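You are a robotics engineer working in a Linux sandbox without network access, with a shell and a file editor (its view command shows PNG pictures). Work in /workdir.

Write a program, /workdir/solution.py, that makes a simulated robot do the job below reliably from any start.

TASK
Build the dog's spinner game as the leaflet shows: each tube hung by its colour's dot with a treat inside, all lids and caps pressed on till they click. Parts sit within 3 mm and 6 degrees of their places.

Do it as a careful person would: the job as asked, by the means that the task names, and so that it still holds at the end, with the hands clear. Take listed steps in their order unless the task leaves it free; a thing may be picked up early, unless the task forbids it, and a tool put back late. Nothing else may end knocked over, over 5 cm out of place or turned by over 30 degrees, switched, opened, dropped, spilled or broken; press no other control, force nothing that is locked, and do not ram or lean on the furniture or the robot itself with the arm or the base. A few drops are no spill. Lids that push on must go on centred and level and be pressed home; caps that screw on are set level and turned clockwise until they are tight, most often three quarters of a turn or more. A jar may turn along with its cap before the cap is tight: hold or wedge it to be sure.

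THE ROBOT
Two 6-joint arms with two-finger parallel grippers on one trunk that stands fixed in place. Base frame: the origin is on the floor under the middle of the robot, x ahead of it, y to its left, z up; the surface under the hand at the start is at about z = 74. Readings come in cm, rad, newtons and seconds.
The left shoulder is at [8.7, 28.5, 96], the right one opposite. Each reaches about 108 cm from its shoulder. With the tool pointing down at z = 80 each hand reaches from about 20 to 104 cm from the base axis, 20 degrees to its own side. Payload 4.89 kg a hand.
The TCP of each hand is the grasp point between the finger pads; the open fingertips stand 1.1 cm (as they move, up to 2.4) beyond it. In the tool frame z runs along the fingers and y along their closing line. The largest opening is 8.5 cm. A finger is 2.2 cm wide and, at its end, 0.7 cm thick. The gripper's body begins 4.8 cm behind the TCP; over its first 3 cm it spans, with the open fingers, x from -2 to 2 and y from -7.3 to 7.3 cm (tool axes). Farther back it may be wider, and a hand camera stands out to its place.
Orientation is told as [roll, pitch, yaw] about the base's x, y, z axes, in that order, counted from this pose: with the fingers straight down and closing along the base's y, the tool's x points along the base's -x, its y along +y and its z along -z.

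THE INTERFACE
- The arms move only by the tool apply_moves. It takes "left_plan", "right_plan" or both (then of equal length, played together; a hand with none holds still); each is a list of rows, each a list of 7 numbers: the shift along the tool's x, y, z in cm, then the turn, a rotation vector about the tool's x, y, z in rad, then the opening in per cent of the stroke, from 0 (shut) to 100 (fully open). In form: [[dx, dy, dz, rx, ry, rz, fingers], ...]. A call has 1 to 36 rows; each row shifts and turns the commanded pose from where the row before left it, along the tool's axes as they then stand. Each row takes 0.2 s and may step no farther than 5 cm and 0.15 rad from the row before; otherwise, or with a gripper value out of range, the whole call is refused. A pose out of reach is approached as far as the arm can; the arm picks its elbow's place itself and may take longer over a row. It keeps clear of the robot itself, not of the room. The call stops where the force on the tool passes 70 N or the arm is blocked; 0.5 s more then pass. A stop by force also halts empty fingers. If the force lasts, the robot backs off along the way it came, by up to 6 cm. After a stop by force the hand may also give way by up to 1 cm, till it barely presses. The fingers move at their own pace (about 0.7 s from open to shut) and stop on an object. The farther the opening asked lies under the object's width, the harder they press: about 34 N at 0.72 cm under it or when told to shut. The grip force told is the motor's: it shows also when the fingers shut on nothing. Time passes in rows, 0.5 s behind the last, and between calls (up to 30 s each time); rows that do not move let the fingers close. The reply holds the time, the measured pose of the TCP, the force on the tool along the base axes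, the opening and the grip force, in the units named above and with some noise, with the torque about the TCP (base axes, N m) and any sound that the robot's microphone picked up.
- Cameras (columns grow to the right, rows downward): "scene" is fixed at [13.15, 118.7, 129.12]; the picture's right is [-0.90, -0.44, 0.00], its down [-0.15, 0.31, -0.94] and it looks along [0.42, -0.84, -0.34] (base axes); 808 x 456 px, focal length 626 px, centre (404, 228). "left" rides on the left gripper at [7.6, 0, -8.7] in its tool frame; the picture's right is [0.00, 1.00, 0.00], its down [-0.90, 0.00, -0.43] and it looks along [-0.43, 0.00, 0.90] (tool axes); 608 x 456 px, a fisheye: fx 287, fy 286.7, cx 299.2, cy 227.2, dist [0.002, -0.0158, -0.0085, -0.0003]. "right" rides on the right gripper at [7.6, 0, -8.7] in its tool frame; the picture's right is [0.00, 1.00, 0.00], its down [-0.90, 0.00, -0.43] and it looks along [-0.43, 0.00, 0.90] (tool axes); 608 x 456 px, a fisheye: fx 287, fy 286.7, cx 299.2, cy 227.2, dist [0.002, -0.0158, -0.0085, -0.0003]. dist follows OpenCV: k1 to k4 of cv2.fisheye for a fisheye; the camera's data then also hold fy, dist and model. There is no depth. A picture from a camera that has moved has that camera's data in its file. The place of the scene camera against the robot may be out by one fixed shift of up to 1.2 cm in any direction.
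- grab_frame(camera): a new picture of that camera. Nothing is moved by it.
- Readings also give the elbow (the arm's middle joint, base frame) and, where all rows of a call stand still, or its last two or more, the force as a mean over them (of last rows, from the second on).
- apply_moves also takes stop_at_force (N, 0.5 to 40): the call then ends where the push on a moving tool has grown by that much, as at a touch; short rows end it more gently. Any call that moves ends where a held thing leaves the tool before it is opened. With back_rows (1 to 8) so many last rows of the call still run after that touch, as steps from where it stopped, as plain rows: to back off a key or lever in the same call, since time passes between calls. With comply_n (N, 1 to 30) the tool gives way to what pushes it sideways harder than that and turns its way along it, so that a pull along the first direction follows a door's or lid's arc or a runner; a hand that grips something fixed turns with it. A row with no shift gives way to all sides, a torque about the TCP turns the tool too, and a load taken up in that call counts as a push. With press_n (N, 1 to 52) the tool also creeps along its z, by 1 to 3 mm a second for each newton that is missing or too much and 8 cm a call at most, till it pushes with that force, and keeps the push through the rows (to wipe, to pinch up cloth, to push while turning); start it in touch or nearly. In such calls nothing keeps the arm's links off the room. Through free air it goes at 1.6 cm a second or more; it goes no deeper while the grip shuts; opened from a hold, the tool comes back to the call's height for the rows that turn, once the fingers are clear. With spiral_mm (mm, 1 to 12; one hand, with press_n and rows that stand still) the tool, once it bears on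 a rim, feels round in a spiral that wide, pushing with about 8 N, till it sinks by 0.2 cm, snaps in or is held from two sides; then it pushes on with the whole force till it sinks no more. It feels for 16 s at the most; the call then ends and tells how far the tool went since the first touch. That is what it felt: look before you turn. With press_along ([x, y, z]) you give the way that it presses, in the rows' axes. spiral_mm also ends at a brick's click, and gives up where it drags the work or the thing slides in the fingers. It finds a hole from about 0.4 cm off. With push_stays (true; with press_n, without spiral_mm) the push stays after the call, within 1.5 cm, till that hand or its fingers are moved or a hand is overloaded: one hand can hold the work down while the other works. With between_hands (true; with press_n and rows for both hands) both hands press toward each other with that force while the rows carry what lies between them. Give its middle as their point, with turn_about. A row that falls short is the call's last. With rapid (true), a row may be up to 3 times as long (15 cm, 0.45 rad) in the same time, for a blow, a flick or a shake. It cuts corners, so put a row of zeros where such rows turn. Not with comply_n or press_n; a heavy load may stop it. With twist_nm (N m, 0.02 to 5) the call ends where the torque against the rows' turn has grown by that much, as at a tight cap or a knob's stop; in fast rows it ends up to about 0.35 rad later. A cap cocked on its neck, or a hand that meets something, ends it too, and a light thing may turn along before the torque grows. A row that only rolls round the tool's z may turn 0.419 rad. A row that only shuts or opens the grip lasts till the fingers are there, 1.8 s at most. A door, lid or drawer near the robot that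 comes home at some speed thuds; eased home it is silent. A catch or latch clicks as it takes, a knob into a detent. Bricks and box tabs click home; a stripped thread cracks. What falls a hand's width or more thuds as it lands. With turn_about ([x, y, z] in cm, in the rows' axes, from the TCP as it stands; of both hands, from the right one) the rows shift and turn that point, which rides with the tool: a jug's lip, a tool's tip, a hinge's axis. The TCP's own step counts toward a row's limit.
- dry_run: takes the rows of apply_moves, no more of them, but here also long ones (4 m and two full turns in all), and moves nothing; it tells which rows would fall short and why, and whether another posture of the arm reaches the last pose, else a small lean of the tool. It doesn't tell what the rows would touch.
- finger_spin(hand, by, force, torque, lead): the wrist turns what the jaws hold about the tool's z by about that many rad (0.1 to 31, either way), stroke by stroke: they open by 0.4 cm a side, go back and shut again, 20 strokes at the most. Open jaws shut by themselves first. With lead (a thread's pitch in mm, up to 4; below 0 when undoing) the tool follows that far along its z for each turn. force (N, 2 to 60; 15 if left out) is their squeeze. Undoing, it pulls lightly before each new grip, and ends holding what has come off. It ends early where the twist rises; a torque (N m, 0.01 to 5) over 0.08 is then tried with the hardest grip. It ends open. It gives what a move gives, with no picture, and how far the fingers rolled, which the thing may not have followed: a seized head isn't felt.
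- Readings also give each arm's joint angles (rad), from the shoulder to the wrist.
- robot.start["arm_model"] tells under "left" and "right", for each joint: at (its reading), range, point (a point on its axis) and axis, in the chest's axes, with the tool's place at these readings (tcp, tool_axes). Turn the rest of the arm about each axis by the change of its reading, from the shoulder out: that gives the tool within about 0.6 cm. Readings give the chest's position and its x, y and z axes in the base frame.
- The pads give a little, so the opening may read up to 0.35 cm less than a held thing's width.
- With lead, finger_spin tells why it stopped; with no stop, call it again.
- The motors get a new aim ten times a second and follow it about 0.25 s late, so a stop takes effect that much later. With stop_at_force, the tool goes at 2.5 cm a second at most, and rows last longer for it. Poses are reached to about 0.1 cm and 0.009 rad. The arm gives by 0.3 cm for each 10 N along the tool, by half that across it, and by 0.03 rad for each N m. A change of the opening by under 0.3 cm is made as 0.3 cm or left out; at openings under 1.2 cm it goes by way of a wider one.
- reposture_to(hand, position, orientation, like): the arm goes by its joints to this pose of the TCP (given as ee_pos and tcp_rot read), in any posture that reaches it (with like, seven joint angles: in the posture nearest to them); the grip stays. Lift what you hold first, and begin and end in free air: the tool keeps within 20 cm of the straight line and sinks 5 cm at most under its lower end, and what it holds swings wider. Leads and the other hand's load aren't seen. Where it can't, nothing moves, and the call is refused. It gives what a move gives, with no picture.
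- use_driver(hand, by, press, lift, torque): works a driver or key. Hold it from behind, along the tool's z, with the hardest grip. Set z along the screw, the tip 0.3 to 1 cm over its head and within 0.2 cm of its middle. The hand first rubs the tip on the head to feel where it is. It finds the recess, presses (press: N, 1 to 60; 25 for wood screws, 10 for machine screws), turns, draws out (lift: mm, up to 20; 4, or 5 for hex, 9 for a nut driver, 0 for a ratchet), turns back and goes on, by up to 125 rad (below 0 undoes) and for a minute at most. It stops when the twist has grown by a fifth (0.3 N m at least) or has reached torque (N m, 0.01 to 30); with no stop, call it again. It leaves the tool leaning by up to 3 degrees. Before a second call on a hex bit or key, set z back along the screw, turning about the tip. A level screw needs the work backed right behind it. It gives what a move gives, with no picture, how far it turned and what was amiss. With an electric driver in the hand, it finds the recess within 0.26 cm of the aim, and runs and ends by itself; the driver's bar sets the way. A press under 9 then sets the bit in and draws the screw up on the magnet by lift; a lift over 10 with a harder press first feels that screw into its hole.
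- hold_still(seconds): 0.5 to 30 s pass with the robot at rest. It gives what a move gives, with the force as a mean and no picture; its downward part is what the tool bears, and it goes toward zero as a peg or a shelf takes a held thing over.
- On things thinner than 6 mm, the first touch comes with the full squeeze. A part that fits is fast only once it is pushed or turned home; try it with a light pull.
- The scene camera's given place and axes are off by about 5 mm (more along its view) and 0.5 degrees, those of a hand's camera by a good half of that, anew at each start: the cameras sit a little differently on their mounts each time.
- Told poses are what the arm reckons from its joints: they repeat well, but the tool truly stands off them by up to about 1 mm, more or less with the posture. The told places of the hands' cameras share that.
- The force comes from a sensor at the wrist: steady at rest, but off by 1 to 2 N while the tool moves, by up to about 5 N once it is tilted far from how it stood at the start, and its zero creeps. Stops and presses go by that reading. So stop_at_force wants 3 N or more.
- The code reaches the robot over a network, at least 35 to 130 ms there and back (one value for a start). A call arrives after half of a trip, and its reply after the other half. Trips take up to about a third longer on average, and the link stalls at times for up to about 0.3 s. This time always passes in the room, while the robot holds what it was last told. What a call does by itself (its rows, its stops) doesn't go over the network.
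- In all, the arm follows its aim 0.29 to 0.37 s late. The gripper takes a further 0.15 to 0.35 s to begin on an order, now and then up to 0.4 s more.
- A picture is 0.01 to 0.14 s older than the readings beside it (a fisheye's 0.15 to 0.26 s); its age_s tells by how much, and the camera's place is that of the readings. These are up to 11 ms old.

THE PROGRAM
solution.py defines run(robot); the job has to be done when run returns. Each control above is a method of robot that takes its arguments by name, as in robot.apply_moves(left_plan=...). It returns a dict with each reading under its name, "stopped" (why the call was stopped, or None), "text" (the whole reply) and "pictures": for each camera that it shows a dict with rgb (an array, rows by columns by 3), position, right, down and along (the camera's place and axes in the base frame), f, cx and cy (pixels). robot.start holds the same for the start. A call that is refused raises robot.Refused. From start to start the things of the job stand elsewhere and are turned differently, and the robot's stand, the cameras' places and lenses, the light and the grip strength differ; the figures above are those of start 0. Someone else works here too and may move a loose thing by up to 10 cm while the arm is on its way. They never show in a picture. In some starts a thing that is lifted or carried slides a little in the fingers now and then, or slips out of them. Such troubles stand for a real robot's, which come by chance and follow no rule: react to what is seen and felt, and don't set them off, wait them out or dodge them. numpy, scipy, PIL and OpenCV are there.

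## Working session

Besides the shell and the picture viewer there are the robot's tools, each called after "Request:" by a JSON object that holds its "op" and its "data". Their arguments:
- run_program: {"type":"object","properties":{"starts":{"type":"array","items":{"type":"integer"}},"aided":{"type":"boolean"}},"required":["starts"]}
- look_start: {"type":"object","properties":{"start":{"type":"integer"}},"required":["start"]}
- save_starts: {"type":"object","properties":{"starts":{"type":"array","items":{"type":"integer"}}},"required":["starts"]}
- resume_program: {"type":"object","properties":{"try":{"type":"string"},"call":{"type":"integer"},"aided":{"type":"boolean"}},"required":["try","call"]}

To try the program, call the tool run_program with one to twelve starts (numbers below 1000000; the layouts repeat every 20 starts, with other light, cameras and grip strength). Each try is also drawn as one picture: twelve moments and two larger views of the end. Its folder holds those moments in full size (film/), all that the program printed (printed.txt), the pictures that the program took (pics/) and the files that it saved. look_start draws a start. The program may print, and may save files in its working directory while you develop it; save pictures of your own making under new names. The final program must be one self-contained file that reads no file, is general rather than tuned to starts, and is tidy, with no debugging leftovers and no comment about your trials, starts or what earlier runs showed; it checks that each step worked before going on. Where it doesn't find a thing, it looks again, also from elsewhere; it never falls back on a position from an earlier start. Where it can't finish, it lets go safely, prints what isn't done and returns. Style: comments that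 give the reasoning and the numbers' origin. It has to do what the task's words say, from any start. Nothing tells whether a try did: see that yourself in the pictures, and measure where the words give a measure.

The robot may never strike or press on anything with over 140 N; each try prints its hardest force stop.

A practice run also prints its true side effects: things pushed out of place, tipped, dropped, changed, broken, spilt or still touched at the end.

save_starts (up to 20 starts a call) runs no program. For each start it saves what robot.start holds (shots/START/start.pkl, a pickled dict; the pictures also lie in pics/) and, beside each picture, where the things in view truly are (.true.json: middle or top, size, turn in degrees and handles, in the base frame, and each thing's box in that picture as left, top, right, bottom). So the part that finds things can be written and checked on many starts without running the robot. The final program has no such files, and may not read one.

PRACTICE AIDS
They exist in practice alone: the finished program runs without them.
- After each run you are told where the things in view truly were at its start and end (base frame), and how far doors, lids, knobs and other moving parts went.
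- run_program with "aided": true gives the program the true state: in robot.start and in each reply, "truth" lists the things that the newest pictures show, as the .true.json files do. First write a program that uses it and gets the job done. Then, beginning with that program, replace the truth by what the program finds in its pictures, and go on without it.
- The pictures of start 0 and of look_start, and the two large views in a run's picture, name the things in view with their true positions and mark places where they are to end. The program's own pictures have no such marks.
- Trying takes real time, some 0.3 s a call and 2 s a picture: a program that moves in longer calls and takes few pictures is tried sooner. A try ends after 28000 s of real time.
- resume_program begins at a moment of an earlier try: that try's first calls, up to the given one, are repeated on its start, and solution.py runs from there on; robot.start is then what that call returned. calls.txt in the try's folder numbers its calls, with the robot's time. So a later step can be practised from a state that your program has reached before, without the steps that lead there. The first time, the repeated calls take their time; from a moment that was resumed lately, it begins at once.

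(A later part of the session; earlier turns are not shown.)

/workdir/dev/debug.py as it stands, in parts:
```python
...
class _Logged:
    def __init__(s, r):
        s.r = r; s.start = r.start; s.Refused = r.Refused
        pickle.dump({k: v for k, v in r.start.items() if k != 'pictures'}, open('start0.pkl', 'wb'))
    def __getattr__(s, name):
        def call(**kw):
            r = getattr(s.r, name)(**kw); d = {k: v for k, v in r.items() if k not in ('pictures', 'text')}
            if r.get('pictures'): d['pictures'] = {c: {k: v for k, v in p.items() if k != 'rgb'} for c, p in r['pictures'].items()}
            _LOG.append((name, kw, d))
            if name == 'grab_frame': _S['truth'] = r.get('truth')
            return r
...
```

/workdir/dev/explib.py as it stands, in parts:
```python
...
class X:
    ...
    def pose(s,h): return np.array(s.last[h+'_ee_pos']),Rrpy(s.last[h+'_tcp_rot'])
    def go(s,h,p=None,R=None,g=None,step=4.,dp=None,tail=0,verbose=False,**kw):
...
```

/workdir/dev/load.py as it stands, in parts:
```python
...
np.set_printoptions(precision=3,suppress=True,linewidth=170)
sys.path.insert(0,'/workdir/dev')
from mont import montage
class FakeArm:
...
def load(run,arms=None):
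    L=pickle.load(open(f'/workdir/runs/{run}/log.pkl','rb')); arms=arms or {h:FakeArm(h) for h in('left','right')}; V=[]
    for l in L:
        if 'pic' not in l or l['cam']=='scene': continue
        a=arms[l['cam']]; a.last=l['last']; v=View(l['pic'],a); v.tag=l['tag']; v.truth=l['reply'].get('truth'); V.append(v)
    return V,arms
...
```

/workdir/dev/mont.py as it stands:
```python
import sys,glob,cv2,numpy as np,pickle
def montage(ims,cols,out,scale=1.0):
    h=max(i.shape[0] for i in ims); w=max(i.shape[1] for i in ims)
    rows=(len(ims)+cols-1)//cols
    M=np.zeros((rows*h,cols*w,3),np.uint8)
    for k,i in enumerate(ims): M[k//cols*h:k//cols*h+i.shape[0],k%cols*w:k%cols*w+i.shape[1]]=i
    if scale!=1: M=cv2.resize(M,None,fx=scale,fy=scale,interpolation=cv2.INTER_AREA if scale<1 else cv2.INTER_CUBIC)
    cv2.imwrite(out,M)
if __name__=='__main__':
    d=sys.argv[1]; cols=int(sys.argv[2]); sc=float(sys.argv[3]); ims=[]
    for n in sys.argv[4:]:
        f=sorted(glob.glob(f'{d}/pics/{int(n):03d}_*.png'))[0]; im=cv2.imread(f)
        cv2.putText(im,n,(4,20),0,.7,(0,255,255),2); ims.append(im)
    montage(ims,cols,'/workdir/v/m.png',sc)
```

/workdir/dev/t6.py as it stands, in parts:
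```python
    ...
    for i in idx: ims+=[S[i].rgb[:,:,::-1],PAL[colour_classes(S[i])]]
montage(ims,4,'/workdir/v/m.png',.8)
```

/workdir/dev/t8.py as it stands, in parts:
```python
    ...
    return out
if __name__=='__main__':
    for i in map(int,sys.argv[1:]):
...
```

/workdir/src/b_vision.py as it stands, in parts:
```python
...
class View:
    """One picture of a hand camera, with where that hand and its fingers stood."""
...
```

```bash
cd /workdir && sed -n '/INSTALL lid/,$p' runs/010_start20/trace.txt | head -90 | cut -c1-230
```

```text
[224] INSTALL lid 0
[227]    measure lid 0.63 at [73.67 15.1  92.66] tilt 0.3 | err [0.07 0.1  0.16] tt 0
[227]    load [-0.02 -0.02  1.63] [0.25 0.03]
[227]    board 1.0 at [72.89  5.48 75.4 ] tilt 0.4 | err [0.09 0.08 0.1 ] tt 0 yaw -0.1
[227]    measure tube 0.88 at [73.46 13.19 83.02] tilt 0.9 | err [0.06 0.19 0.02] tt 1 yaw 0.0
[228]    move l z 90.97 miss [-0.02  0.08 -0.03] F [ 0.62 -0.37 -0.38] op 4.87 34.0  
[229]    measure lid 0.63 at [73.32 13.24 89.35] tilt 0.3 | err [0.02 0.04 0.15] tt 0
[229]    load [-0.01 -0.03  1.62] [ 0.32 -0.  ]
[229]    board 0.99 at [72.86  5.48 75.41] tilt 0.4 | err [0.06 0.08 0.11] tt 0 yaw -0.1
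[230]    move l z 89.88 miss [-0.01 -0.01 -1.43] F [ 0.   0.2 -0.4] op 4.87 34.7  TOUCH
[233]    measure lid 0.64 at [73.43 15.24 92.62] tilt 0.6 | err [0.03 0.04 0.12] tt 2
[233]    load [-0.01 -0.01  1.68] [-0.07 -0.02]
[233]    board 0.99 at [72.87  5.46 75.38] tilt 0.4 | err [0.07 0.06 0.08] tt 0 yaw -0.1
[233]    measure tube 0.89 at [73.32 13.23 83.  ] tilt 2.1 | err [0.02 0.13 0.  ] tt 2 yaw 0.1
[234]    move l z 91.03 miss [-0.06  0.09 -0.05] F [0.48 0.04 0.49] op 4.87 34.3  
[235]    measure lid 0.64 at [73.38 13.31 89.36] tilt 0.9 | err [-0.02  0.11  0.16] tt 2
[235]    load [-0.02  0.02  1.67] [-0.37 -0.03]
[235]    board 1.0 at [72.85  5.49 75.4 ] tilt 0.4 | err [0.05 0.09 0.1 ] tt 0 yaw -0.0
[236]    move l z 89.22 miss [-0.02  0.04 -0.74] F [ 0.3 -0.3  1.7] op 4.87 34.6  TOUCH
[237]    move l z 89.19 miss [ 0.01 -0.03 -0.37] F [-0.34  0.17  8.04] op 4.87 34.7  
[238]    move l z 89.17 miss [-0.   -0.05 -0.75] F [-0.91  0.15 14.01] op 4.87 35.0  
[239]    move l z 89.03 miss [ 0.04 -0.04 -1.01] F [-0.41  0.38 19.88] op 4.87 34.9 snap 
[241]    move l z 89.06 miss [-0.   -0.01  0.03] F [ 0.88 -0.48  0.08] op 5.88 0.0  
[241] PICK lid left [70.39 44.77 74.04] yaw/lean [-0.  0.] w 4.9 6.9 cost 0.0
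[244]    measure lid 0.6 at [70.37 44.8  74.74] tilt 0.0
[245]    move l z 76.44 miss [ 0.06 -0.08  0.03] F [ 0.84 -0.19  0.3 ] op 6.89 0.0  
[246]    measure lid 0.81 at [70.36 44.88 74.81] tilt 0.0
[247]    move l z 76.56 miss [ 0.05 -0.01 -0.02] F [ 1.06 -0.4   0.27] op 6.89 0.0  
[248]    move l z 76.57 miss [ 0.05 -0.02 -0.03] F [ 1.09 -0.46  0.32] op 4.91 34.6  
[249]    measure lid 0.91 at [70.34 44.97 74.87] tilt 0.1
[249]    load [-0.02  0.11  1.69] [-0.11 -0.04]
[249] INSTALL lid 1
[252]    measure lid 0.55 at [72.98  7.58 93.11] tilt 0.2
[252]    load [-0.04  0.01  1.68] [ 0.02 -0.04]
[252]    board 1.0 at [72.89  5.47 75.4 ] tilt 0.4 | err [0.09 0.07 0.1 ] tt 0 yaw -0.1
[252]    measure tube 0.81 at [72.91  5.51 83.06] tilt 1.7 | err [0.01 0.11 0.06] tt 2 yaw 1.2
[253]    move l z 91.12 miss [ 0.    0.03 -0.08] F [0.48 0.3  0.13] op 4.91 35.3  
[254]    measure lid 0.6 at [72.78  5.53 89.41] tilt 0.1
[254]    load [-0.04 -0.01  1.71] [ 0.06 -0.05]
[254]    board 0.99 at [72.92  5.48 75.4 ] tilt 0.4 | err [0.12 0.08 0.1 ] tt 0 yaw -0.1
[255]    move l z 89.28 miss [ 0.03  0.   -0.71] F [0.  0.  2.5] op 4.91 34.8 thud, thud, thud, thud TOUCH
[256]    move l z 89.25 miss [ 0.02 -0.03 -0.37] F [-0.65  0.28  8.22] op 4.91 34.5  
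[257]    move l z 89.23 miss [ 0.   -0.02 -0.75] F [-0.41 -0.05 13.76] op 4.91 34.5  
[258]    move l z 89.12 miss [ 0.02 -0.05 -1.04] F [-1.28 -0.1  19.24] op 4.91 34.7 snap 
[260]    move l z 89.04 miss [-0.    0.    0.02] F [ 0.22 -0.16  1.02] op 5.92 0.1  
[260] PICK lid left [85.04 39.35 74.04] yaw/lean [30.  0.] w 4.9 6.9 cost 0.1
[263]    measure lid 0.59 at [85.03 39.45 74.74] tilt 0.0
[264]    move l z 76.44 miss [ 0.01 -0.03  0.03] F [ 0.46 -0.33 -0.04] op 6.93 0.0  
[265]    measure lid 0.74 at [84.99 39.47 74.81] tilt 0.0
[266]    move l z 76.45 miss [ 0.01 -0.03  0.02] F [ 0.41 -0.18 -0.16] op 4.77 35.3  
[267]    measure lid 0.8 at [84.97 39.46 74.86] tilt 0.3
[267]    load [0.03 0.08 1.59] [ 0.41 -0.17]
[267] INSTALL lid 2
[270]    measure lid 0.56 at [72.59 -0.32 93.1 ] tilt 0.6
[270]    load [0.05 0.   1.61] [ 0.43 -0.15]
[270]    board 1.0 at [72.96  5.46 75.38] tilt 0.4 | err [0.06 0.06 0.08] tt 0 yaw -0.2
[270]    measure tube 0.88 at [72.34 -2.34 83.02] tilt 0.3 | err [0.04 0.06 0.02] tt 0 yaw -0.3
[271]    move l z 90.95 miss [ 0.02  0.05 -0.03] F [ 0.45  0.02 -0.07] op 4.77 34.7  
[272]    measure lid 0.62 at [72.29 -2.33 89.36] tilt 0.6
[272]    load [ 0.03 -0.    1.59] [ 0.43 -0.15]
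[272]    board 1.0 at [72.96  5.48 75.4 ] tilt 0.4 | err [0.06 0.08 0.1 ] tt 0 yaw -0.2
[273]    move l z 89.16 miss [ 0.05 -0.   -0.73] F [ 0.3 -0.6  1. ] op 4.77 34.4  TOUCH
[274]    move l z 89.13 miss [ 0.02 -0.02 -0.37] F [-0.38 -0.47  7.39] op 4.77 34.7  
[275]    move l z 89.11 miss [ 0.02 -0.04 -0.75] F [-0.42 -0.64 14.49] op 4.77 34.8  
[276]    move l z 89.11 miss [ 0.05 -0.07 -1.15] F [-0.86  0.06 20.31] op 4.77 35.3  
[277]    move l z 88.99 miss [ 0.05 -0.11 -1.43] F [-2.02  0.66 25.53] op 4.77 34.5 snap 
[279]    move l z 89.02 miss [ 0.01 -0.04 -0.02] F [-0.16 -0.55 -0.48] op 5.88 0.0  
[279] PICK cap left [64.43 29.3  74.04] yaw/lean [-64.   0.] w 4.9 6.9 cost 0.1
[282]    measure cap 0.94 at [64.4  29.31 74.89] tilt 0.0 | err [0.   0.11 0.09] tt 0 yaw -0.2
[283]    move l z 76.51 miss [ 0.05  0.01 -0.04] F [ 0.62 -0.29 -0.28] op 6.89 0.1  
[284]    measure cap 0.86 at [64.5  29.28 74.89] tilt 0.0 | err [0.1  0.08 0.09] tt 0 yaw -0.6
[285]    move l z 76.52 miss [ 0.05  0.01 -0.05] F [ 0.59 -0.26 -0.28] op 4.87 34.7  
[286]    measure cap 0.89 at [64.53 29.31 74.92] tilt 0.1 | err [0.13 0.11 0.02] tt 0 yaw -0.8
[286]    load [-0.1   0.12  1.6 ] [ 0.23 -0.29]
[286] INSTALL cap 0
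[289]    measure cap 0.89 at [73.92 17.21 93.4 ] tilt 0.5 | err [0.02 0.11 0.1 ] tt 0 yaw -0.1
[289]    load [-0.18  0.05  1.56] [ 0.22 -0.23]
[289]    board 0.99 at [72.86  5.49 75.4 ] tilt 0.4 | err [-0.04  0.09  0.1 ] tt 0 yaw -0.2
[289]    measure post 0.7 at [73.76 17.2  80.66] tilt 0.8 | err [0.06 0.1  0.06] tt 0 yaw -0.5
[290]    move l z 89.75 miss [ 0.05 -0.04 -0.09] F [ 0.56 -0.6   0.07] op 4.87 34.7  
[291]    measure cap 0.85 at [73.75 17.13 88.21] tilt 0.5 | err [0.05 0.13 0.11] tt 0 yaw -0.0
[291]    load [-0.2   0.03  1.54] [ 0.22 -0.21]
[291]    board 0.99 at [72.86  5.5  75.41] tilt 0.3 | err [-0.04  0.1   0.11] tt 0 yaw -0.2
[292]    move l z 87.84 miss [ 0.04 -0.02 -0.68] F [ 0.2 -0.5  2.1] op 4.87 34.9  TOUCH
[293]    move l z 87.82 miss [ 0.01 -0.03 -0.38] F [-0.63 -0.54  8.34] op 4.87 34.9  
[294]    move l z 87.81 miss [-0.02 -0.04 -0.77] F [-0.88 -0.37 15.65] op 4.87 34.7  
[295]    move l z 87.8 miss [-0.04 -0.06 -1.16] F [-2.29 -0.2  23.52] op 4.87 34.4  
[296]    move l z 87.69 miss [ 0.02  0.01 -1.45] F [-2.82  1.25 28.33] op 4.87 34.9 snap 
[298]    move l z 87.81 miss [-0.03 -0.01 -0.03] F [0.35 0.36 0.08] op 5.96 0.1  
[298] PICK cap left [81.7  32.51 74.04] yaw/lean [69.  0.] w 4.9 6.9 cost 0.4
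```

```bash
cd /workdir && cat > dev/replay.py <<'EOF'
"""Offline access to a run: views[n] for the call index n (1-based as in trace) with truth."""
import sys,glob,pickle,os,re
sys.path.insert(0,'/workdir/dev')
from load import *
def replay(run):
    d=f'/workdir/runs/{run}'; L=pickle.load(open(d+'/calls.pkl','rb')); last=pickle.load(open(d+'/start0.pkl','rb'))
    files=sorted(glob.glob(d+'/pics/*.png'),key=lambda f:int(os.path.basename(f).split('_')[0]))
    files=[f for f in files if not os.path.basename(f).startswith('000_')]
    arms={h:FakeArm(h) for h in('left','right')}; V={}; k=0
    tr=open(d+'/trace.txt').read()
    m=re.findall(r'SURVEY.*?\[array\(\[(.*?)\]\), array\(\[(.*?)\]\)\]',tr)
    if m:
        for h,s in zip(('right','left'),m[0]): arms[h].mount=np.array(eval('['+s+']'))
    if os.path.exists(d+'/mounts.pkl'):
        for h,(mo,ca) in pickle.load(open(d+'/mounts.pkl','rb')).items(): arms[h].mount=mo; arms[h].cast=ca
    for n,(name,kw,r) in enumerate(L,1):
        if name=='grab_frame':
            c=kw['camera']; f=files[k]; k+=1; assert c in f,(f,c)
            if c=='scene': continue
            p=dict(r['pictures'][c]); p['rgb']=cv2.imread(f)[:,:,::-1]; arms[c].last=last
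            v=View(p,arms[c]); v.truth=r.get('truth'); v.file=f; v.n=n; V[n]=v
        elif 'left_ee_pos' in r: last=r
    return V,arms,L
if __name__=='__main__':
    V,_,_=replay(sys.argv[1]); ims=[]
    for n in map(int,sys.argv[4:]):
        n=min(V,key=lambda k:abs(k-n)); im=V[n].rgb[:,:,::-1].copy(); cv2.putText(im,str(n),(4,20),0,.7,(0,255,255),2); ims.append(im)
    montage(ims,int(sys.argv[2]),'/workdir/v/m.png',float(sys.argv[3]))
EOF
python3 dev/replay.py 010_start20 3 0.9 235 244 252 254 263 270; tail -5 runs/010_start20/calls.txt | cut -c1-200; grep -n thud runs/010_start20/calls.txt | cut -c1-300
```

```text
366 684.3 s apply_moves
367 685.8 s apply_moves
368 687.2 s apply_moves
369 688.5 s apply_moves
370 692.8 s apply_moves
```

View /workdir/v/m.png

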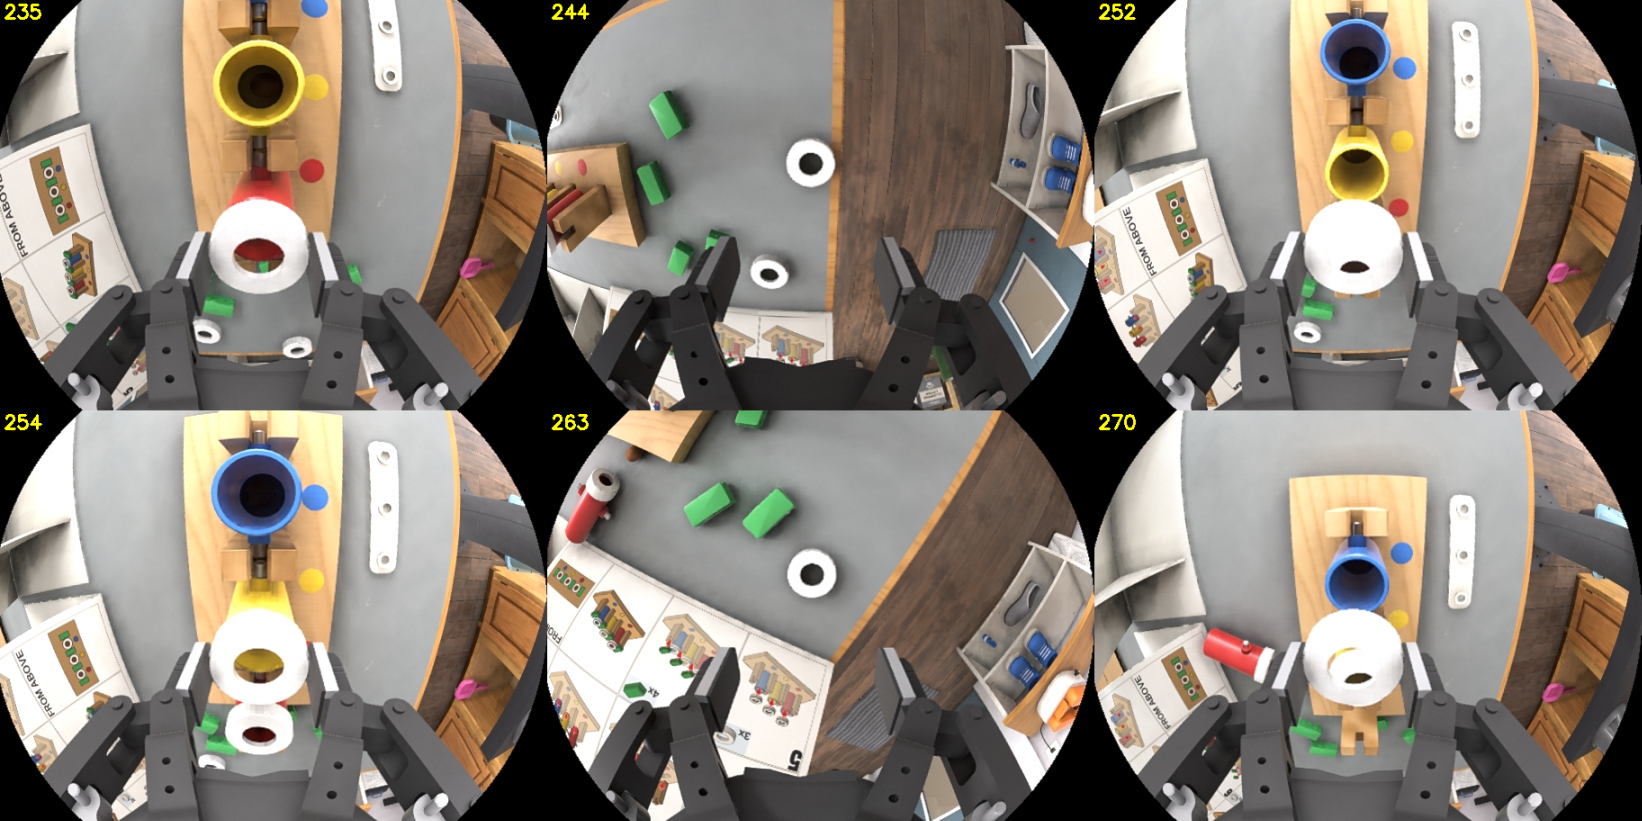

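```bash
cd /workdir && cat > /tmp/q.py <<'EOF'
import pickle,numpy as np
L=pickle.load(open('runs/010_start20/calls.pkl','rb'))
for n in (235,241,244,252,253,254,255,256,258,260,263,270,289,350):
    name,kw,r=L[n-1]
    print(n,name,r.get('t'),r.get('heard'),(r.get('stopped') or '')[:200])
    for t in r.get('truth') or []:
        if any(k in t['name'] for k in('red','lid','treat')) : print('     ',t['name'],t['centre'],t.get('tilt'),t.get('yaw'))
print(L[254][1]); print({k:v for k,v in L[254][2].items() if k not in('truth',)})
EOF
python3 /tmp/q.py | cut -c1-900 | head -120
```

```text
235 grab_frame None None 
      red tube [73.3, 13.1, 83.0] 2 86.0
      treat ball [72.4, -2.5, 79.9] 3 126.0
      treat ball [73.7, 13.1, 79.9] 39 -177.0
      treat ball [72.6, 5.4, 79.8] 7 -80.0
      tube lid [73.4, 13.2, 89.2] 2 80.0
241 apply_moves 444.8 None 
      red tube [73.4, 13.2, 83.0] 1 86.0
      treat ball [72.4, -2.5, 79.9] 3 126.0
      treat ball [73.4, 13.1, 79.9] 14 179.0
      treat ball [72.6, 5.4, 79.8] 8 -81.0
      tube lid [73.5, 13.2, 87.3] 1 79.0
244 grab_frame None None 
      red tube [73.4, 13.2, 83.0] 1 86.0
      treat ball [72.4, -2.5, 79.9] 3 126.0
      treat ball [73.4, 13.1, 79.9] 14 179.0
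      treat ball [72.6, 5.4, 79.8] 8 -81.0
      tube lid [73.5, 13.2, 87.3] 1 79.0
252 grab_frame None None 
      red tube [73.4, 13.2, 83.0] 1 86.0
      treat ball [72.4, -2.5, 79.9] 3 126.0
      treat ball [73.4, 13.1, 79.9] 14 179.0
      treat ball [72.6, 5.4, 79.8] 8 -81.0
      tube lid [73.5, 13.2, 87.3] 1 79.0
253 apply_moves 470.6 None 
      red tube [73.4, 13.2, 83.0] 1 86.0
      treat ball [72.4, -2.5, 79.9] 3 126.0
      treat ball [73.4, 13.1, 79.9] 14 179.0
      treat ball [72.6, 5.4, 79.8] 8 -81.0
      tube lid [73.5, 13.2, 87.3] 1 79.0
254 grab_frame None None 
      red tube [73.4, 13.2, 83.0] 1 86.0
      treat ball [72.4, -2.5, 79.9] 3 126.0
      treat ball [73.4, 13.1, 79.9] 14 179.0
      treat ball [72.6, 5.4, 79.8] 8 -81.0
      tube lid [73.5, 13.2, 87.3] 1 79.0
255 apply_moves 472.5 thud, thud, thud, thud stopped in row 3 (left hand): the force on the tool changed by as much as was asked; the commanded pose now lies on the row's line, as far along as the tool got
      red tube [89.6, 9.1, 77.3] 100 -121.0
      treat ball [72.3, -2.5, 79.9] 3 126.0
      treat ball [83.6, 13.2, 75.6] 35 -121.0
      treat ball [72.5, 5.4, 79.8] 10 -82.0
      tube lid [86.1, 11.5, 76.5] 100 -120.0
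256 apply_moves 474.2 None 
      red tube [89.9, 9.5, 76.3] 88 -115.0
      treat ball [72.3, -2.5, 79.9] 3 126.0
      treat ball [81.6, 13.9, 75.1] 67 -116.0
      treat ball [72.5, 5.4, 79.8] 10 -82.0
      tube lid [86.0, 11.4, 76.4] 88 -116.0
258 apply_moves 477.5 snap 
      red tube [89.9, 9.6, 76.3] 88 -115.0
      treat ball [72.3, -2.5, 79.9] 3 126.0
      treat ball [81.6, 13.9, 75.1] 67 -116.0
      treat ball [72.5, 5.4, 79.8] 10 -82.0
      tube lid [86.1, 11.5, 76.4] 88 -116.0
260 apply_moves 480.3 None 
      red tube [89.9, 9.6, 76.3] 88 -115.0
      treat ball [72.4, -2.5, 79.9] 4 126.0
      treat ball [81.6, 13.9, 75.1] 67 -116.0
      treat ball [72.5, 5.3, 79.8] 10 -81.0
      tube lid [86.1, 11.5, 76.4] 88 -116.0
263 grab_frame None None 
      red tube [89.9, 9.6, 76.3] 88 -115.0
      treat ball [72.4, -2.5, 79.9] 4 126.0
      treat ball [81.6, 13.9, 75.1] 67 -116.0
      treat ball [72.5, 5.3, 79.8] 10 -81.0
      tube lid [86.1, 11.5, 76.4] 88 -116.0
270 grab_frame None None 
      red tube [89.9, 9.6, 76.3] 88 -115.0
      treat ball [72.4, -2.5, 79.9] 4 126.0
      treat ball [81.6, 13.9, 75.1] 67 -116.0
      treat ball [72.5, 5.3, 79.8] 10 -81.0
      tube lid [86.1, 11.5, 76.4] 88 -116.0
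289 grab_frame None None 
      red tube [89.9, 9.6, 76.3] 88 -115.0
      treat ball [72.3, -2.7, 79.9] 12 126.0
      treat ball [81.6, 13.9, 75.1] 67 -116.0
      treat ball [72.6, 5.3, 79.8] 9 -81.0
      tube lid [86.1, 11.5, 76.4] 88 -116.0
350 apply_moves 662.4 None 
      red tube [89.9, 9.6, 76.3] 88 -115.0
      treat ball [72.4, -2.7, 79.9] 13 126.0
      treat ball [81.6, 13.9, 75.1] 67 -116.0
      treat ball [72.5, 5.4, 79.8] 10 -80.0
      tube lid [86.1, 11.5, 76.4] 88 -116.0
{'left_plan': [[-0.013682, -0.005845, 0.372976, -0.0, 0.000759, 9.2e-05, 0.0], [-0.002222, 0.0, 2.099999, -0.0, 0.0, 0.0, 0.0], [0.0, 0.0, 0.0, -0.0, 0.0, 0.0, 0.0], [0.0, 0.0, 0.0, -0.0, 0.0, 0.0, 0.0]], 'stop_at_force': 4.0}
{'stopped': "stopped in row 3 (left hand): the force on the tool changed by as much as was asked; the commanded pose now lies on the row's line, as far along as the tool got", 't': 472.5, 'left_ee_pos': [72.79, 5.48, 89.28], 'left_tcp_rot': [-0.003, 0.002, 1.503], 'left_ft_force': [0.0, 0.0, 2.5], 'left_moment': [0.0, -0.09, 0.01], 'left_opening': 4.91, 'left_grip_force': 34.8, 'left_joint angles': [0.323, 0.73, 0.0, 1.215, 1.948, 1.571, 1.826], 'left_elbow': [32.62, 32.3, 127.69], 'right_ee_pos': [48.13, -47.98, 105.2], 'right_tcp_rot': [0.0, 0.002, 0.0], 'right_ft_force': [-0.2, 0.5, 0.6], 'right_moment': [-0.08, -0.04, 0.0], 'right_opening': 3.19, 'right_grip_force': 0.1, 'right_joint angles': [-0.461, -0.187, 0.0, 1.972, 1.785, 1.573, -0.461], 'right_elbow': [-0.81, -37.89, 137.8], "left joints allow a turn about the tool's z of": [4.887, -1.222], 'chest position': [0.01, -0.01, 95.9
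         7.27929001e+01],
       [-9.97806205e-01,  6.61941307e-02, -1.05594285e-03,
         5.50459163e+00],
       [ 1.05826387e-03,  0.00000000e+00, -9.99999440e-01,
         8.85668485e+01],
       [ 0.00000000e+00,  0.00000000e+00,  0.00000000e+00,
         1.00000000e+00]])}
```

```bash
cd /workdir && cat runs/010_start20/printed.txt | head; sed -n '250,258p' runs/010_start20/calls.txt; python3 -c "
import pickle;print(len(pickle.load(open('runs/010_start20/calls.pkl','rb'))))"; cat dev/explib.py
```

```text
Done.
250 463.8 s apply_moves
251 467.5 s apply_moves
252 467.6 s grab_frame
253 470.6 s apply_moves
254 470.6 s grab_frame
255 472.5 s apply_moves
256 474.2 s apply_moves
257 475.8 s apply_moves
258 477.5 s apply_moves
370
import numpy as np, pickle, time
from scipy.spatial.transform import Rotation as Rot
R0=np.diag([-1.,1,-1])
def Rrpy(r): return Rot.from_euler('xyz',r).as_matrix()@R0
def tool(yaw=0,lean=0):
    return Rot.from_euler('z',yaw,degrees=True).as_matrix()@Rot.from_euler('y',-lean,degrees=True).as_matrix()@R0
KNOWN=('t:','left_','right_','chest','left joints','right joints')
def extra(r): return [l for l in r['text'].split('\n') if not l.startswith(KNOWN)],[k for k in r if not k.startswith(('left','right','chest')) and k not in('t','text','stopped','truth','pictures')]
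class X:
    def __init__(s,robot):
        s.r=robot; s.last=robot.start; s.log=[]; s.grip={'left':100,'right':100}
    def pose(s,h): return np.array(s.last[h+'_ee_pos']),Rrpy(s.last[h+'_tcp_rot'])
    def go(s,h,p=None,R=None,g=None,step=4.,dp=None,tail=0,verbose=False,**kw):
        p0,Ra=s.pose(h)
        if dp is not None: p=p0+np.array(dp)
        p=p0 if p is None else np.array(p,float); R=Ra if R is None else R
        if g is not None: s.grip[h]=g
        rv=Rot.from_matrix(Ra.T@R).as_rotvec()
        n=int(max(1,np.ceil(np.linalg.norm(p-p0)/step),np.ceil(np.linalg.norm(rv)/.14)))
        rows=[];Rc=Ra
        for i in range(n):
            rows.append([*map(float,Rc.T@(p-p0)/n),*map(float,rv/n),s.grip[h]]); Rc=Rc@Rot.from_rotvec(rv/n).as_matrix()
        rows+=[[0,0,0,0,0,0,s.grip[h]]]*tail
        for i in range(0,len(rows),36):
            t=time.time()
            s.last=s.r.apply_moves(**{h+'_plan':rows[i:i+36]},**kw)
            if s.last['stopped']: break
        q,Rq=s.pose(h)
        print(s.last['t'],q,'F',s.last[h+'_ft_force'],'op',s.last[h+'_opening'],s.last[h+'_grip_force'],[l[:230] for l in extra(s.last)[0]] or '')
        if verbose: print(s.last['text'])
        return s.last
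    def snap(s,c,tag=''):
        r=s.r.grab_frame(camera=c)
        d={k:v for k,v in r.items() if k!='pictures'}
        s.log.append(dict(tag=tag,cam=c,pic=dict(r['pictures'][c]),reply=d,last={k:v for k,v in s.last.items() if k!='pictures'}))
        return r
    def save(s): pickle.dump(s.log,open('log.pkl','wb'))
```

View /workdir/runs/010_start20/film.png

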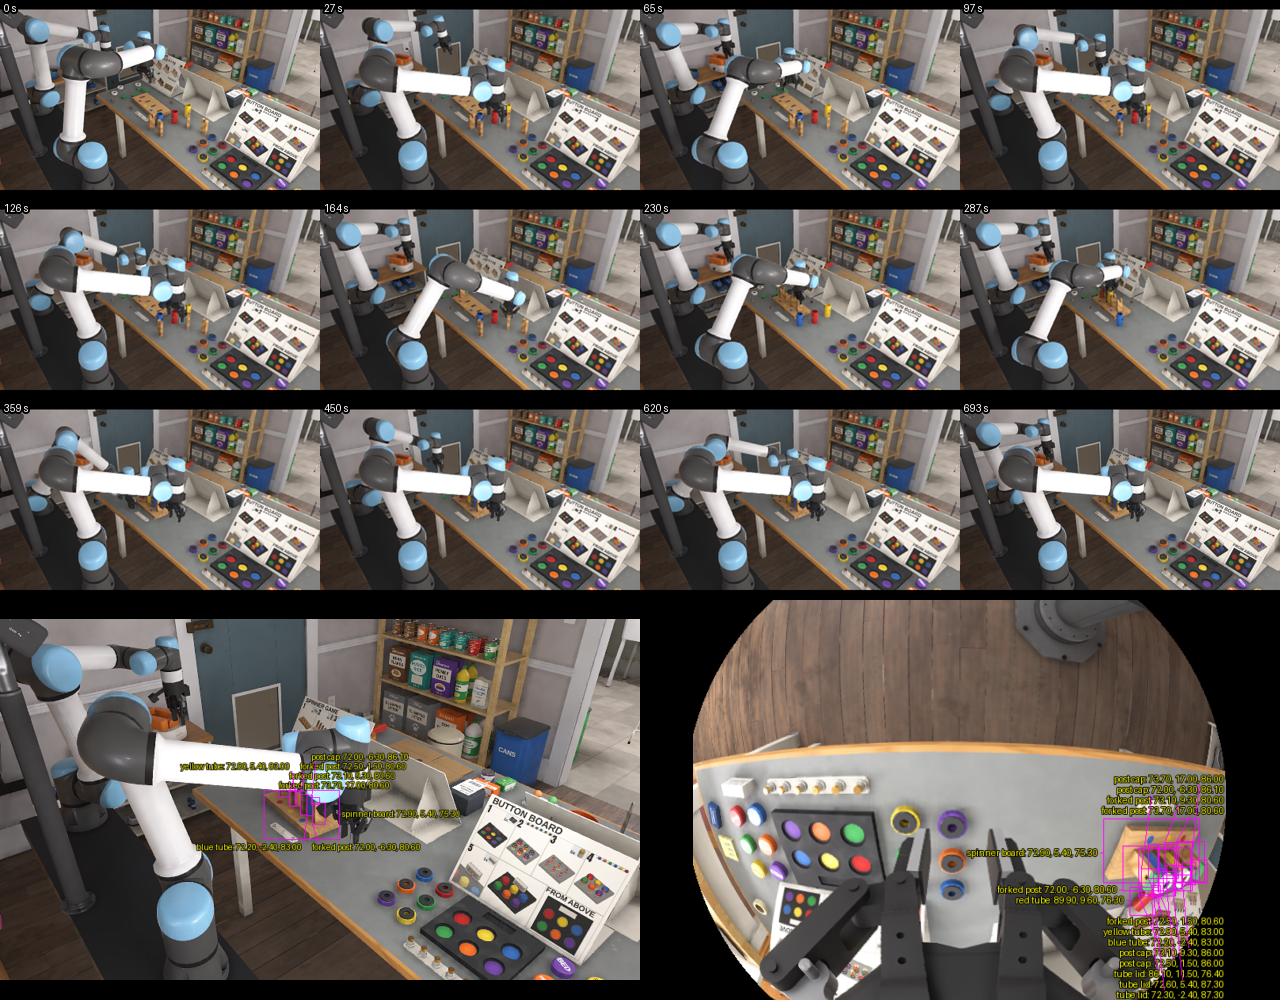

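```bash
cd /workdir && cat dev/explib.py > solution.py && cat >> solution.py <<'EOF'
def red(r):
    return [(t['name'][:8],t['centre'],t['tilt']) for t in r.get('truth') or [] if t['name'] in('red tube','yellow tube','spinner board')]
def run(robot):
    r=robot.grab_frame(camera='left'); print(red(r))
    r=robot.hold_still(seconds=4); print(r['t'],r['left_ee_pos'],r.get('heard'),red(r))
    for k in range(9):
        r=robot.apply_moves(left_plan=[[0,0,0.25,0,0,0,0]],stop_at_force=4)
        print(r['t'],r['left_ee_pos'][2],r['left_ft_force'],r.get('heard'),bool(r['stopped']),red(r)[:1])
        if r.get('heard') or r['stopped']: break
    robot.grab_frame(camera='left')
EOF
```

```text
(no output)
```

Request:
{"op": "resume_program", "data": {"try": "010_start20", "call": 254, "aided": true}}

```text
start 20: the program ran to its end; ended at 481 s after 9 calls; force stops 0; side effects: wj tube lid2 is still touched; wj post1 does not stay where it was left; picture: runs/011_start20/film.png
truly, at the start (base frame, cm): spinner board middle [72.8, 5.4, 75.3], turned -94.0 degrees; forked post middle [57.3, -16.5, 79.6], turned -88.0 degrees; forked post middle [80.1, -42.0, 79.6], turned -4.0 degrees; forked post middle [76.9, -30.9, 79.6], turned 133.0 degrees; forked post middle [57.2, -25.3, 79.6], turned -9.0 degrees; red tube middle [73.4, -21.1, 78.6], turned 23.0 degrees; treat ball middle [88.4, -0.9, 75.1], turned 159.0 degrees; yellow tube middle [86.0, -20.9, 78.6], turned 90.0 degrees; treat ball middle [54.1, 30.1, 75.1], turned -176.0 degrees; blue tube middle [63.7, -17.1, 78.6], turned 97.0 degrees; treat ball middle [59.8, 12.0, 75.1], turned -76.0 degrees; post cap middle [81.7, 32.5, 74.8], turned 71.0 degrees; post cap middle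 [83.6, 26.4, 74.8], turned -123.0 degrees; post cap middle [72.3, 25.5, 74.8], turned -76.0 degrees; post cap middle [64.4, 29.2, 74.8], turned -64.0 degrees; tube lid middle [61.3, 39.2, 74.7], turned -6.0 degrees
truly, at the end (base frame, cm): spinner board middle [72.9, 5.4, 75.3], turned -94.0 degrees; forked post middle [73.0, 17.6, 81.2], turned -94.0 degrees; forked post middle [72.0, -6.3, 80.6], turned -94.0 degrees; forked post middle [72.7, 9.3, 80.8], turned 86.0 degrees; forked post middle [72.6, 1.5, 80.6], turned -93.0 degrees; red tube middle [76.0, 13.3, 95.2], turned -76.0 degrees; treat ball middle [72.5, -2.5, 79.9], turned 125.0 degrees; yellow tube middle [72.3, 5.4, 83.1], turned -87.0 degrees; blue tube middle [72.3, -2.4, 83.0], turned -94.0 degrees; post cap middle [81.7, 32.5, 74.8], turned 71.0 degrees; post cap middle [83.6, 26.4, 74.8], turned -123.0 degrees; post cap middle [72.3, 25.5, 74.8], turned -76.0 degrees; post cap middle [64.4, 29.2, 74.8], turned -64.0 degrees; tube lid middle [72.2, 13.6, 93.2], turned -72.0 degrees; tube lid middle [72.7, 5.4, 87.7], turned 147.0 degrees; tube lid middle [84.9, 39.3, 74.7], turned 15.0 degrees
[('spinner ', [72.8, 5.4, 75.3], 0), ('red tube', [73.4, 13.2, 83.0], 1), ('yellow t', [72.9, 5.4, 83.0], 2)]
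475.3 [72.76, 5.49, 91.11] None [('spinner ', [72.8, 5.4, 75.3], 0), ('red tube', [73.4, 13.2, 83.0], 1), ('yellow t', [72.9, 5.4, 83.0], 2)]
476.2 90.8 [0.6, 0.0, 0.2] None False [('spinner ', [72.8, 5.4, 75.3], 0)]
477.1 90.57 [0.2, -0.4, 0.3] None False [('spinner ', [72.8, 5.4, 75.3], 0)]
478.1 90.3 [0.6, -0.2, -0.2] None False [('spinner ', [72.8, 5.4, 75.3], 0)]
479.0 90.08 [1.1, -0.3, 0.2] None False [('spinner ', [72.8, 5.4, 75.3], 0)]
479.9 89.78 [0.3, 0.5, 0.4] None False [('spinner ', [72.8, 5.4, 75.3], 0)]
480.8 89.57 [0.2, -1.1, 0.4] thud False [('spinner ', [72.9, 5.4, 75.3], 0)]
```

```bash
cd /workdir && cat dev/explib.py > solution.py && cat >> solution.py <<'EOF'
def red(r):
    return ' '.join(f"{t['name'][:3]}{t['name'][-3:]}{t['centre']}{t['tilt']}".replace(' ','') for t in r.get('truth') or [] if t['name'] in('red tube','yellow tube','tube lid','forked post') and t['centre'][2]>78 and t['centre'][1]>4)
def run(robot):
    r=robot.apply_moves(left_plan=[[0,0,1.0,0,0,0,0],[0]*7,[0]*7])
    for k in range(9):
        r=robot.apply_moves(left_plan=[[0,0,0.11,0,0,0,0]],stop_at_force=4)
        p=robot.grab_frame(camera='left')
        print(r['left_ee_pos'][2],r['left_ft_force'],r.get('heard'),red(p))
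        if r.get('heard') or r['stopped']: break
EOF
```

```text
(no output)
```

Request:
{"op": "resume_program", "data": {"try": "010_start20", "call": 254, "aided": true}}

```text
start 20: the program ran to its end; ended at 476 s after 9 calls; force stops 0; side effects: wj tube lid2 is still touched; picture: runs/012_start20/film.png
truly, at the start (base frame, cm): spinner board middle [72.8, 5.4, 75.3], turned -94.0 degrees; forked post middle [57.3, -16.5, 79.6], turned -88.0 degrees; forked post middle [80.1, -42.0, 79.6], turned -4.0 degrees; forked post middle [76.9, -30.9, 79.6], turned 133.0 degrees; forked post middle [57.2, -25.3, 79.6], turned -9.0 degrees; red tube middle [73.4, -21.1, 78.6], turned 23.0 degrees; treat ball middle [88.4, -0.9, 75.1], turned 159.0 degrees; yellow tube middle [86.0, -20.9, 78.6], turned 90.0 degrees; treat ball middle [54.1, 30.1, 75.1], turned -176.0 degrees; blue tube middle [63.7, -17.1, 78.6], turned 97.0 degrees; treat ball middle [59.8, 12.0, 75.1], turned -76.0 degrees; post cap middle [81.7, 32.5, 74.8], turned 71.0 degrees; post cap middle [83.6, 26.4, 74.8], turned -123.0 degrees; post cap middle [72.3, 25.5, 74.8], turned -76.0 degrees; post cap middle [64.4, 29.2, 74.8], turned -64.0 degrees; tube lid middle [61.3, 39.2, 74.7], turned -6.0 degrees
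truly, at the end (base frame, cm): spinner board middle [72.9, 5.4, 75.3], turned -94.0 degrees; forked post middle [73.1, 17.6, 81.1], turned -95.0 degrees; forked post middle [72.0, -6.3, 80.6], turned -94.0 degrees; forked post middle [72.7, 9.3, 80.8], turned 86.0 degrees; forked post middle [72.6, 1.5, 80.6], turned -93.0 degrees; red tube middle [76.7, 14.7, 93.6], turned 173.0 degrees; treat ball middle [72.4, -2.5, 79.9], turned 125.0 degrees; yellow tube middle [72.3, 5.4, 83.1], turned -87.0 degrees; blue tube middle [72.3, -2.4, 83.0], turned -94.0 degrees; post cap middle [81.7, 32.5, 74.8], turned 71.0 degrees; post cap middle [83.6, 26.4, 74.8], turned -123.0 degrees; post cap middle [72.3, 25.5, 74.8], turned -76.0 degrees; post cap middle [64.4, 29.2, 74.8], turned -64.0 degrees; tube lid middle [73.9, 14.3, 96.9], turned 165.0 degrees; tube lid middle [72.7, 5.4, 87.8], turned 147.0 degrees; tube lid middle [84.9, 39.3, 74.7], turned 15.0 degrees
89.96 [0.7, -0.4, 0.6] None forost[73.7,17.1,80.6]0 forost[73.1,9.3,80.6]0 redube[73.4,13.2,83.0]1 yelube[72.9,5.4,83.0]2 tublid[73.5,13.2,87.3]1 tublid[72.7,5.4,88.1]0
89.85 [0.7, -0.5, 0.4] None forost[73.7,17.1,80.6]0 forost[73.1,9.3,80.6]0 redube[73.4,13.2,83.0]1 yelube[72.9,5.4,83.0]2 tublid[73.5,13.2,87.3]1 tublid[72.7,5.4,88.0]0
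89.75 [0.8, 0.0, 0.3] None forost[73.7,17.1,80.6]0 forost[73.1,9.3,80.6]0 redube[73.4,13.2,83.0]1 yelube[72.9,5.4,83.0]2 tublid[73.5,13.2,87.3]1 tublid[72.7,5.4,87.9]0
89.65 [0.9, 0.0, -0.2] thud forost[73.1,17.6,81.1]10 forost[72.7,9.3,80.8]6 redube[76.2,13.5,95.3]93 yelube[72.3,5.4,83.1]6 tublid[72.0,13.3,95.1]93 tublid[72.7,5.4,87.8]1
```

```bash
cd /workdir && cat dev/explib.py > solution.py && cat >> solution.py <<'EOF'
def red(r):
    return ' '.join(f"{t['name'][:3]}{t['name'][-3:]}{t['centre']}{t['tilt']}".replace(' ','') for t in r.get('truth') or [] if t['name'] in('red tube','yellow tube','blue tube','tube lid') and t['centre'][2]>75)
def run(robot):
    x=X(robot); x.grip['left']=0; x.last=robot.hold_still(seconds=0.5)
    p0,_=x.pose('left')
    x.go('left',p0+[0,0,2]); x.go('left',p0+[-6,0,2]); r=x.go('left',p0+[-6,0,-2.5],tail=3)
    print('beside',red(robot.grab_frame(camera='left')))
    if r.get('heard'): return
    x.go('left',p0+[-6,0,2]); x.go('left',[72.3,-2.4,93]); x.go('left',[72.3,-2.38,91],tail=2)
    print('over blue',red(robot.grab_frame(camera='left')))
    r=x.go('left',[72.3,-2.38,88.6],stop_at_force=4,tail=3)
    print('on blue',red(robot.grab_frame(camera='left')))
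    if r.get('heard'): return
    x.go('left',dp=[0,0,4]); x.go('left',p0+[0.08,-0.05,2]); x.go('left',p0+[0.08,-0.05,0],tail=2)
    r=x.go('left',p0+[0.08,-0.05,-2.4],stop_at_force=4,tail=3)
    print('on yellow',red(robot.grab_frame(camera='left')))
EOF
```

```text
(no output)
```

Request:
{"op": "resume_program", "data": {"try": "010_start20", "call": 254, "aided": true}}

```text
start 20: the program ran to its end; ended at 481 s after 11 calls; force stops 0; side effects: wj tube lid2 is still touched; picture: runs/013_start20/film.png
truly, at the start (base frame, cm): spinner board middle [72.8, 5.4, 75.3], turned -94.0 degrees; forked post middle [57.3, -16.5, 79.6], turned -88.0 degrees; forked post middle [80.1, -42.0, 79.6], turned -4.0 degrees; forked post middle [76.9, -30.9, 79.6], turned 133.0 degrees; forked post middle [57.2, -25.3, 79.6], turned -9.0 degrees; red tube middle [73.4, -21.1, 78.6], turned 23.0 degrees; treat ball middle [88.4, -0.9, 75.1], turned 159.0 degrees; yellow tube middle [86.0, -20.9, 78.6], turned 90.0 degrees; treat ball middle [54.1, 30.1, 75.1], turned -176.0 degrees; blue tube middle [63.7, -17.1, 78.6], turned 97.0 degrees; treat ball middle [59.8, 12.0, 75.1], turned -76.0 degrees; post cap middle [81.7, 32.5, 74.8], turned 71.0 degrees; post cap middle [83.6, 26.4, 74.8], turned -123.0 degrees; post cap middle [72.3, 25.5, 74.8], turned -76.0 degrees; post cap middle [64.4, 29.2, 74.8], turned -64.0 degrees; tube lid middle [61.3, 39.2, 74.7], turned -6.0 degrees
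truly, at the end (base frame, cm): spinner board middle [72.8, 5.4, 75.3], turned -94.0 degrees; forked post middle [73.1, 17.3, 80.9], turned -94.0 degrees; forked post middle [72.0, -6.3, 80.6], turned -93.0 degrees; forked post middle [72.6, 9.3, 80.8], turned 86.0 degrees; forked post middle [72.5, 1.5, 80.6], turned -94.0 degrees; yellow tube middle [72.5, 5.5, 83.1], turned -87.0 degrees; blue tube middle [72.3, -2.4, 83.0], turned -94.0 degrees; post cap middle [83.6, 26.4, 74.8], turned -123.0 degrees; post cap middle [72.3, 25.5, 74.8], turned -76.0 degrees; post cap middle [64.4, 29.2, 74.8], turned -64.0 degrees; tube lid middle [72.3, -2.5, 87.4], turned 147.0 degrees; tube lid middle [84.9, 39.3, 74.7], turned 15.0 degrees; treat stand middle [60.0, -1.2, 74.4], turned -90.0 degrees; purple button base middle [63.6, -48.7, 75.0], turned -90.0 degrees; yellow button base middle [62.8, -57.3, 75.0], turned -90.0 degrees; short battery middle [56.0, -65.0, 75.7], turned -90.0 degrees
472.6 [72.77  5.49 93.1 ] F [0.2, -0.7, -0.8] op 4.91 34.8 
473.8 [66.76  5.47 93.04] F [0.6, -0.3, -0.1] op 4.91 34.5 
475.5 [66.78  5.45 88.61] F [0.2, -0.7, -0.2] op 4.91 34.6 
beside redube[73.4,13.2,83.0]1 yelube[72.9,5.4,83.0]2 bluube[72.3,-2.5,83.0]0 tublid[73.5,13.2,87.3]1 tublid[66.8,5.4,86.8]0
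476.6 [66.75  5.47 93.08] F [0.8, -0.5, -0.8] op 4.91 34.6 
478.1 [72.32 -2.36 92.96] F [0.7, 0.2, 0.0] op 4.91 34.6 
479.4 [72.42 -2.38 91.03] F [0.6, -0.6, 0.1] op 4.91 34.9 
over blue redube[73.4,13.2,83.0]1 yelube[72.9,5.4,83.0]2 bluube[72.3,-2.5,83.0]0 tublid[73.5,13.2,87.3]1 tublid[72.4,-2.4,89.2]0
481.3 [72.3  -2.41 89.28] F [0.0, -0.5, 1.3] op 4.91 35.0 ['heard: thud, thud, thud, thud', "stopped in row 2 (left hand): the force on the tool changed by as much as was asked; the commanded pose now lies on the row's line, as far along as the tool got"]
on blue redube[87.2,11.2,76.8]80 yelube[72.5,5.5,83.1]4 bluube[72.3,-2.4,83.0]0 tublid[83.0,11.9,77.6]80 tublid[72.3,-2.5,87.4]0
```

```bash
cd /workdir && cat dev/explib.py > solution.py && cat >> solution.py <<'EOF'
def red(r):
    return ' '.join(f"{t['name'][:3]}{t['name'][-3:]}{t['centre']}{t['tilt']}".replace(' ','') for t in r.get('truth') or [] if t['name'] in('red tube','yellow tube','blue tube','tube lid') and t['centre'][2]>75)
def run(robot):
    x=X(robot); x.grip['left']=0; x.last=robot.hold_still(seconds=0.5)
    p0,_=x.pose('left')
    x.go('left',p0+[0,0,2]); x.go('left',[72.1,-7.5,93]);  r=x.go('left',[72.1,-7.5,87],stop_at_force=6,tail=3)
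    print('on end post',red(robot.grab_frame(camera='left')))
    if r.get('heard'): return
    x.go('left',[72.1,-7.5,93]); x.go('left',[72.3,-1.4,93]); r=x.go('left',[72.3,-1.4,88.6],stop_at_force=4,tail=3)
    print('on blue rim',red(robot.grab_frame(camera='left')))
    if r.get('heard'): return
    x.go('left',[72.3,-1.4,93]); x.go('left',[73.45,13.2,93]); r=x.go('left',[73.45,13.2,88.6],stop_at_force=6,tail=3)
    print('on red lid',red(robot.grab_frame(camera='left')))
    if r.get('heard'): return
    x.go('left',dp=[0,0,-1.3],tail=3,step=.3); 
    x.go('left',[73.45,13.2,93]); x.go('left',p0+[0.08,-0.05,2]); x.go('left',p0+[0.08,-0.05,0],tail=2)
    r=x.go('left',p0+[0.08,-0.05,-2.4],stop_at_force=4,tail=3)
    print('on yellow',red(robot.grab_frame(camera='left')))
EOF
```

```text
(no output)
```

Request:
{"op": "resume_program", "data": {"try": "010_start20", "call": 254, "aided": true}}

```text
start 20: the program ran to its end; ended at 477 s after 5 calls; force stops 0; side effects: wj tube lid2 is still touched; picture: runs/014_start20/film.png
truly, at the start (base frame, cm): spinner board middle [72.8, 5.4, 75.3], turned -94.0 degrees; forked post middle [57.3, -16.5, 79.6], turned -88.0 degrees; forked post middle [80.1, -42.0, 79.6], turned -4.0 degrees; forked post middle [76.9, -30.9, 79.6], turned 133.0 degrees; forked post middle [57.2, -25.3, 79.6], turned -9.0 degrees; red tube middle [73.4, -21.1, 78.6], turned 23.0 degrees; treat ball middle [88.4, -0.9, 75.1], turned 159.0 degrees; yellow tube middle [86.0, -20.9, 78.6], turned 90.0 degrees; treat ball middle [54.1, 30.1, 75.1], turned -176.0 degrees; blue tube middle [63.7, -17.1, 78.6], turned 97.0 degrees; treat ball middle [59.8, 12.0, 75.1], turned -76.0 degrees; post cap middle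 [81.7, 32.5, 74.8], turned 71.0 degrees; post cap middle [83.6, 26.4, 74.8], turned -123.0 degrees; post cap middle [72.3, 25.5, 74.8], turned -76.0 degrees; post cap middle [64.4, 29.2, 74.8], turned -64.0 degrees; tube lid middle [61.3, 39.2, 74.7], turned -6.0 degrees
truly, at the end (base frame, cm): spinner board middle [72.8, 5.4, 75.3], turned -94.0 degrees; forked post middle [73.2, 17.4, 80.9], turned -94.0 degrees; forked post middle [72.0, -6.3, 80.6], turned -93.0 degrees; forked post middle [72.7, 9.3, 80.8], turned 86.0 degrees; forked post middle [72.5, 1.4, 80.6], turned -94.0 degrees; red tube middle [89.6, 9.4, 78.2], turned -109.0 degrees; yellow tube middle [72.4, 5.3, 83.1], turned -87.0 degrees; blue tube middle [72.3, -2.5, 83.0], turned -94.0 degrees; post cap middle [72.3, 25.5, 74.8], turned -76.0 degrees; post cap middle [64.4, 29.2, 74.8], turned -64.0 degrees; tube lid middle [93.5, 7.7, 77.8], turned -108.0 degrees; tube lid middle [72.1, -7.6, 86.9], turned 147.0 degrees; tube lid middle [84.9, 39.3, 74.7], turned 15.0 degrees; treat stand middle [60.0, -1.2, 74.4], turned -90.0 degrees; purple button base middle [63.6, -48.7, 75.0], turned -90.0 degrees; carton leaflet middle [104.1, -16.9, 87.3], turned 90.0 degrees
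472.6 [72.77  5.49 93.1 ] F [0.2, -0.7, -0.8] op 4.91 34.8 
474.3 [72.12 -7.53 92.92] F [0.1, -0.3, -0.1] op 4.91 34.5 
477.0 [72.12 -7.53 88.76] F [0.5, -0.6, 0.2] op 4.91 34.1 ['heard: thud, thud, thud, thud', "stopped in row 2 (left hand): the force on the tool changed by as much as was asked; the commanded pose now lies on the row's line, as far along as the tool got"]
on end post redube[89.1,9.8,78.2]86 yelube[72.4,5.3,83.1]1 bluube[72.3,-2.5,83.0]0 tublid[93.1,8.3,78.5]86 tublid[72.1,-7.6,86.9]1
```

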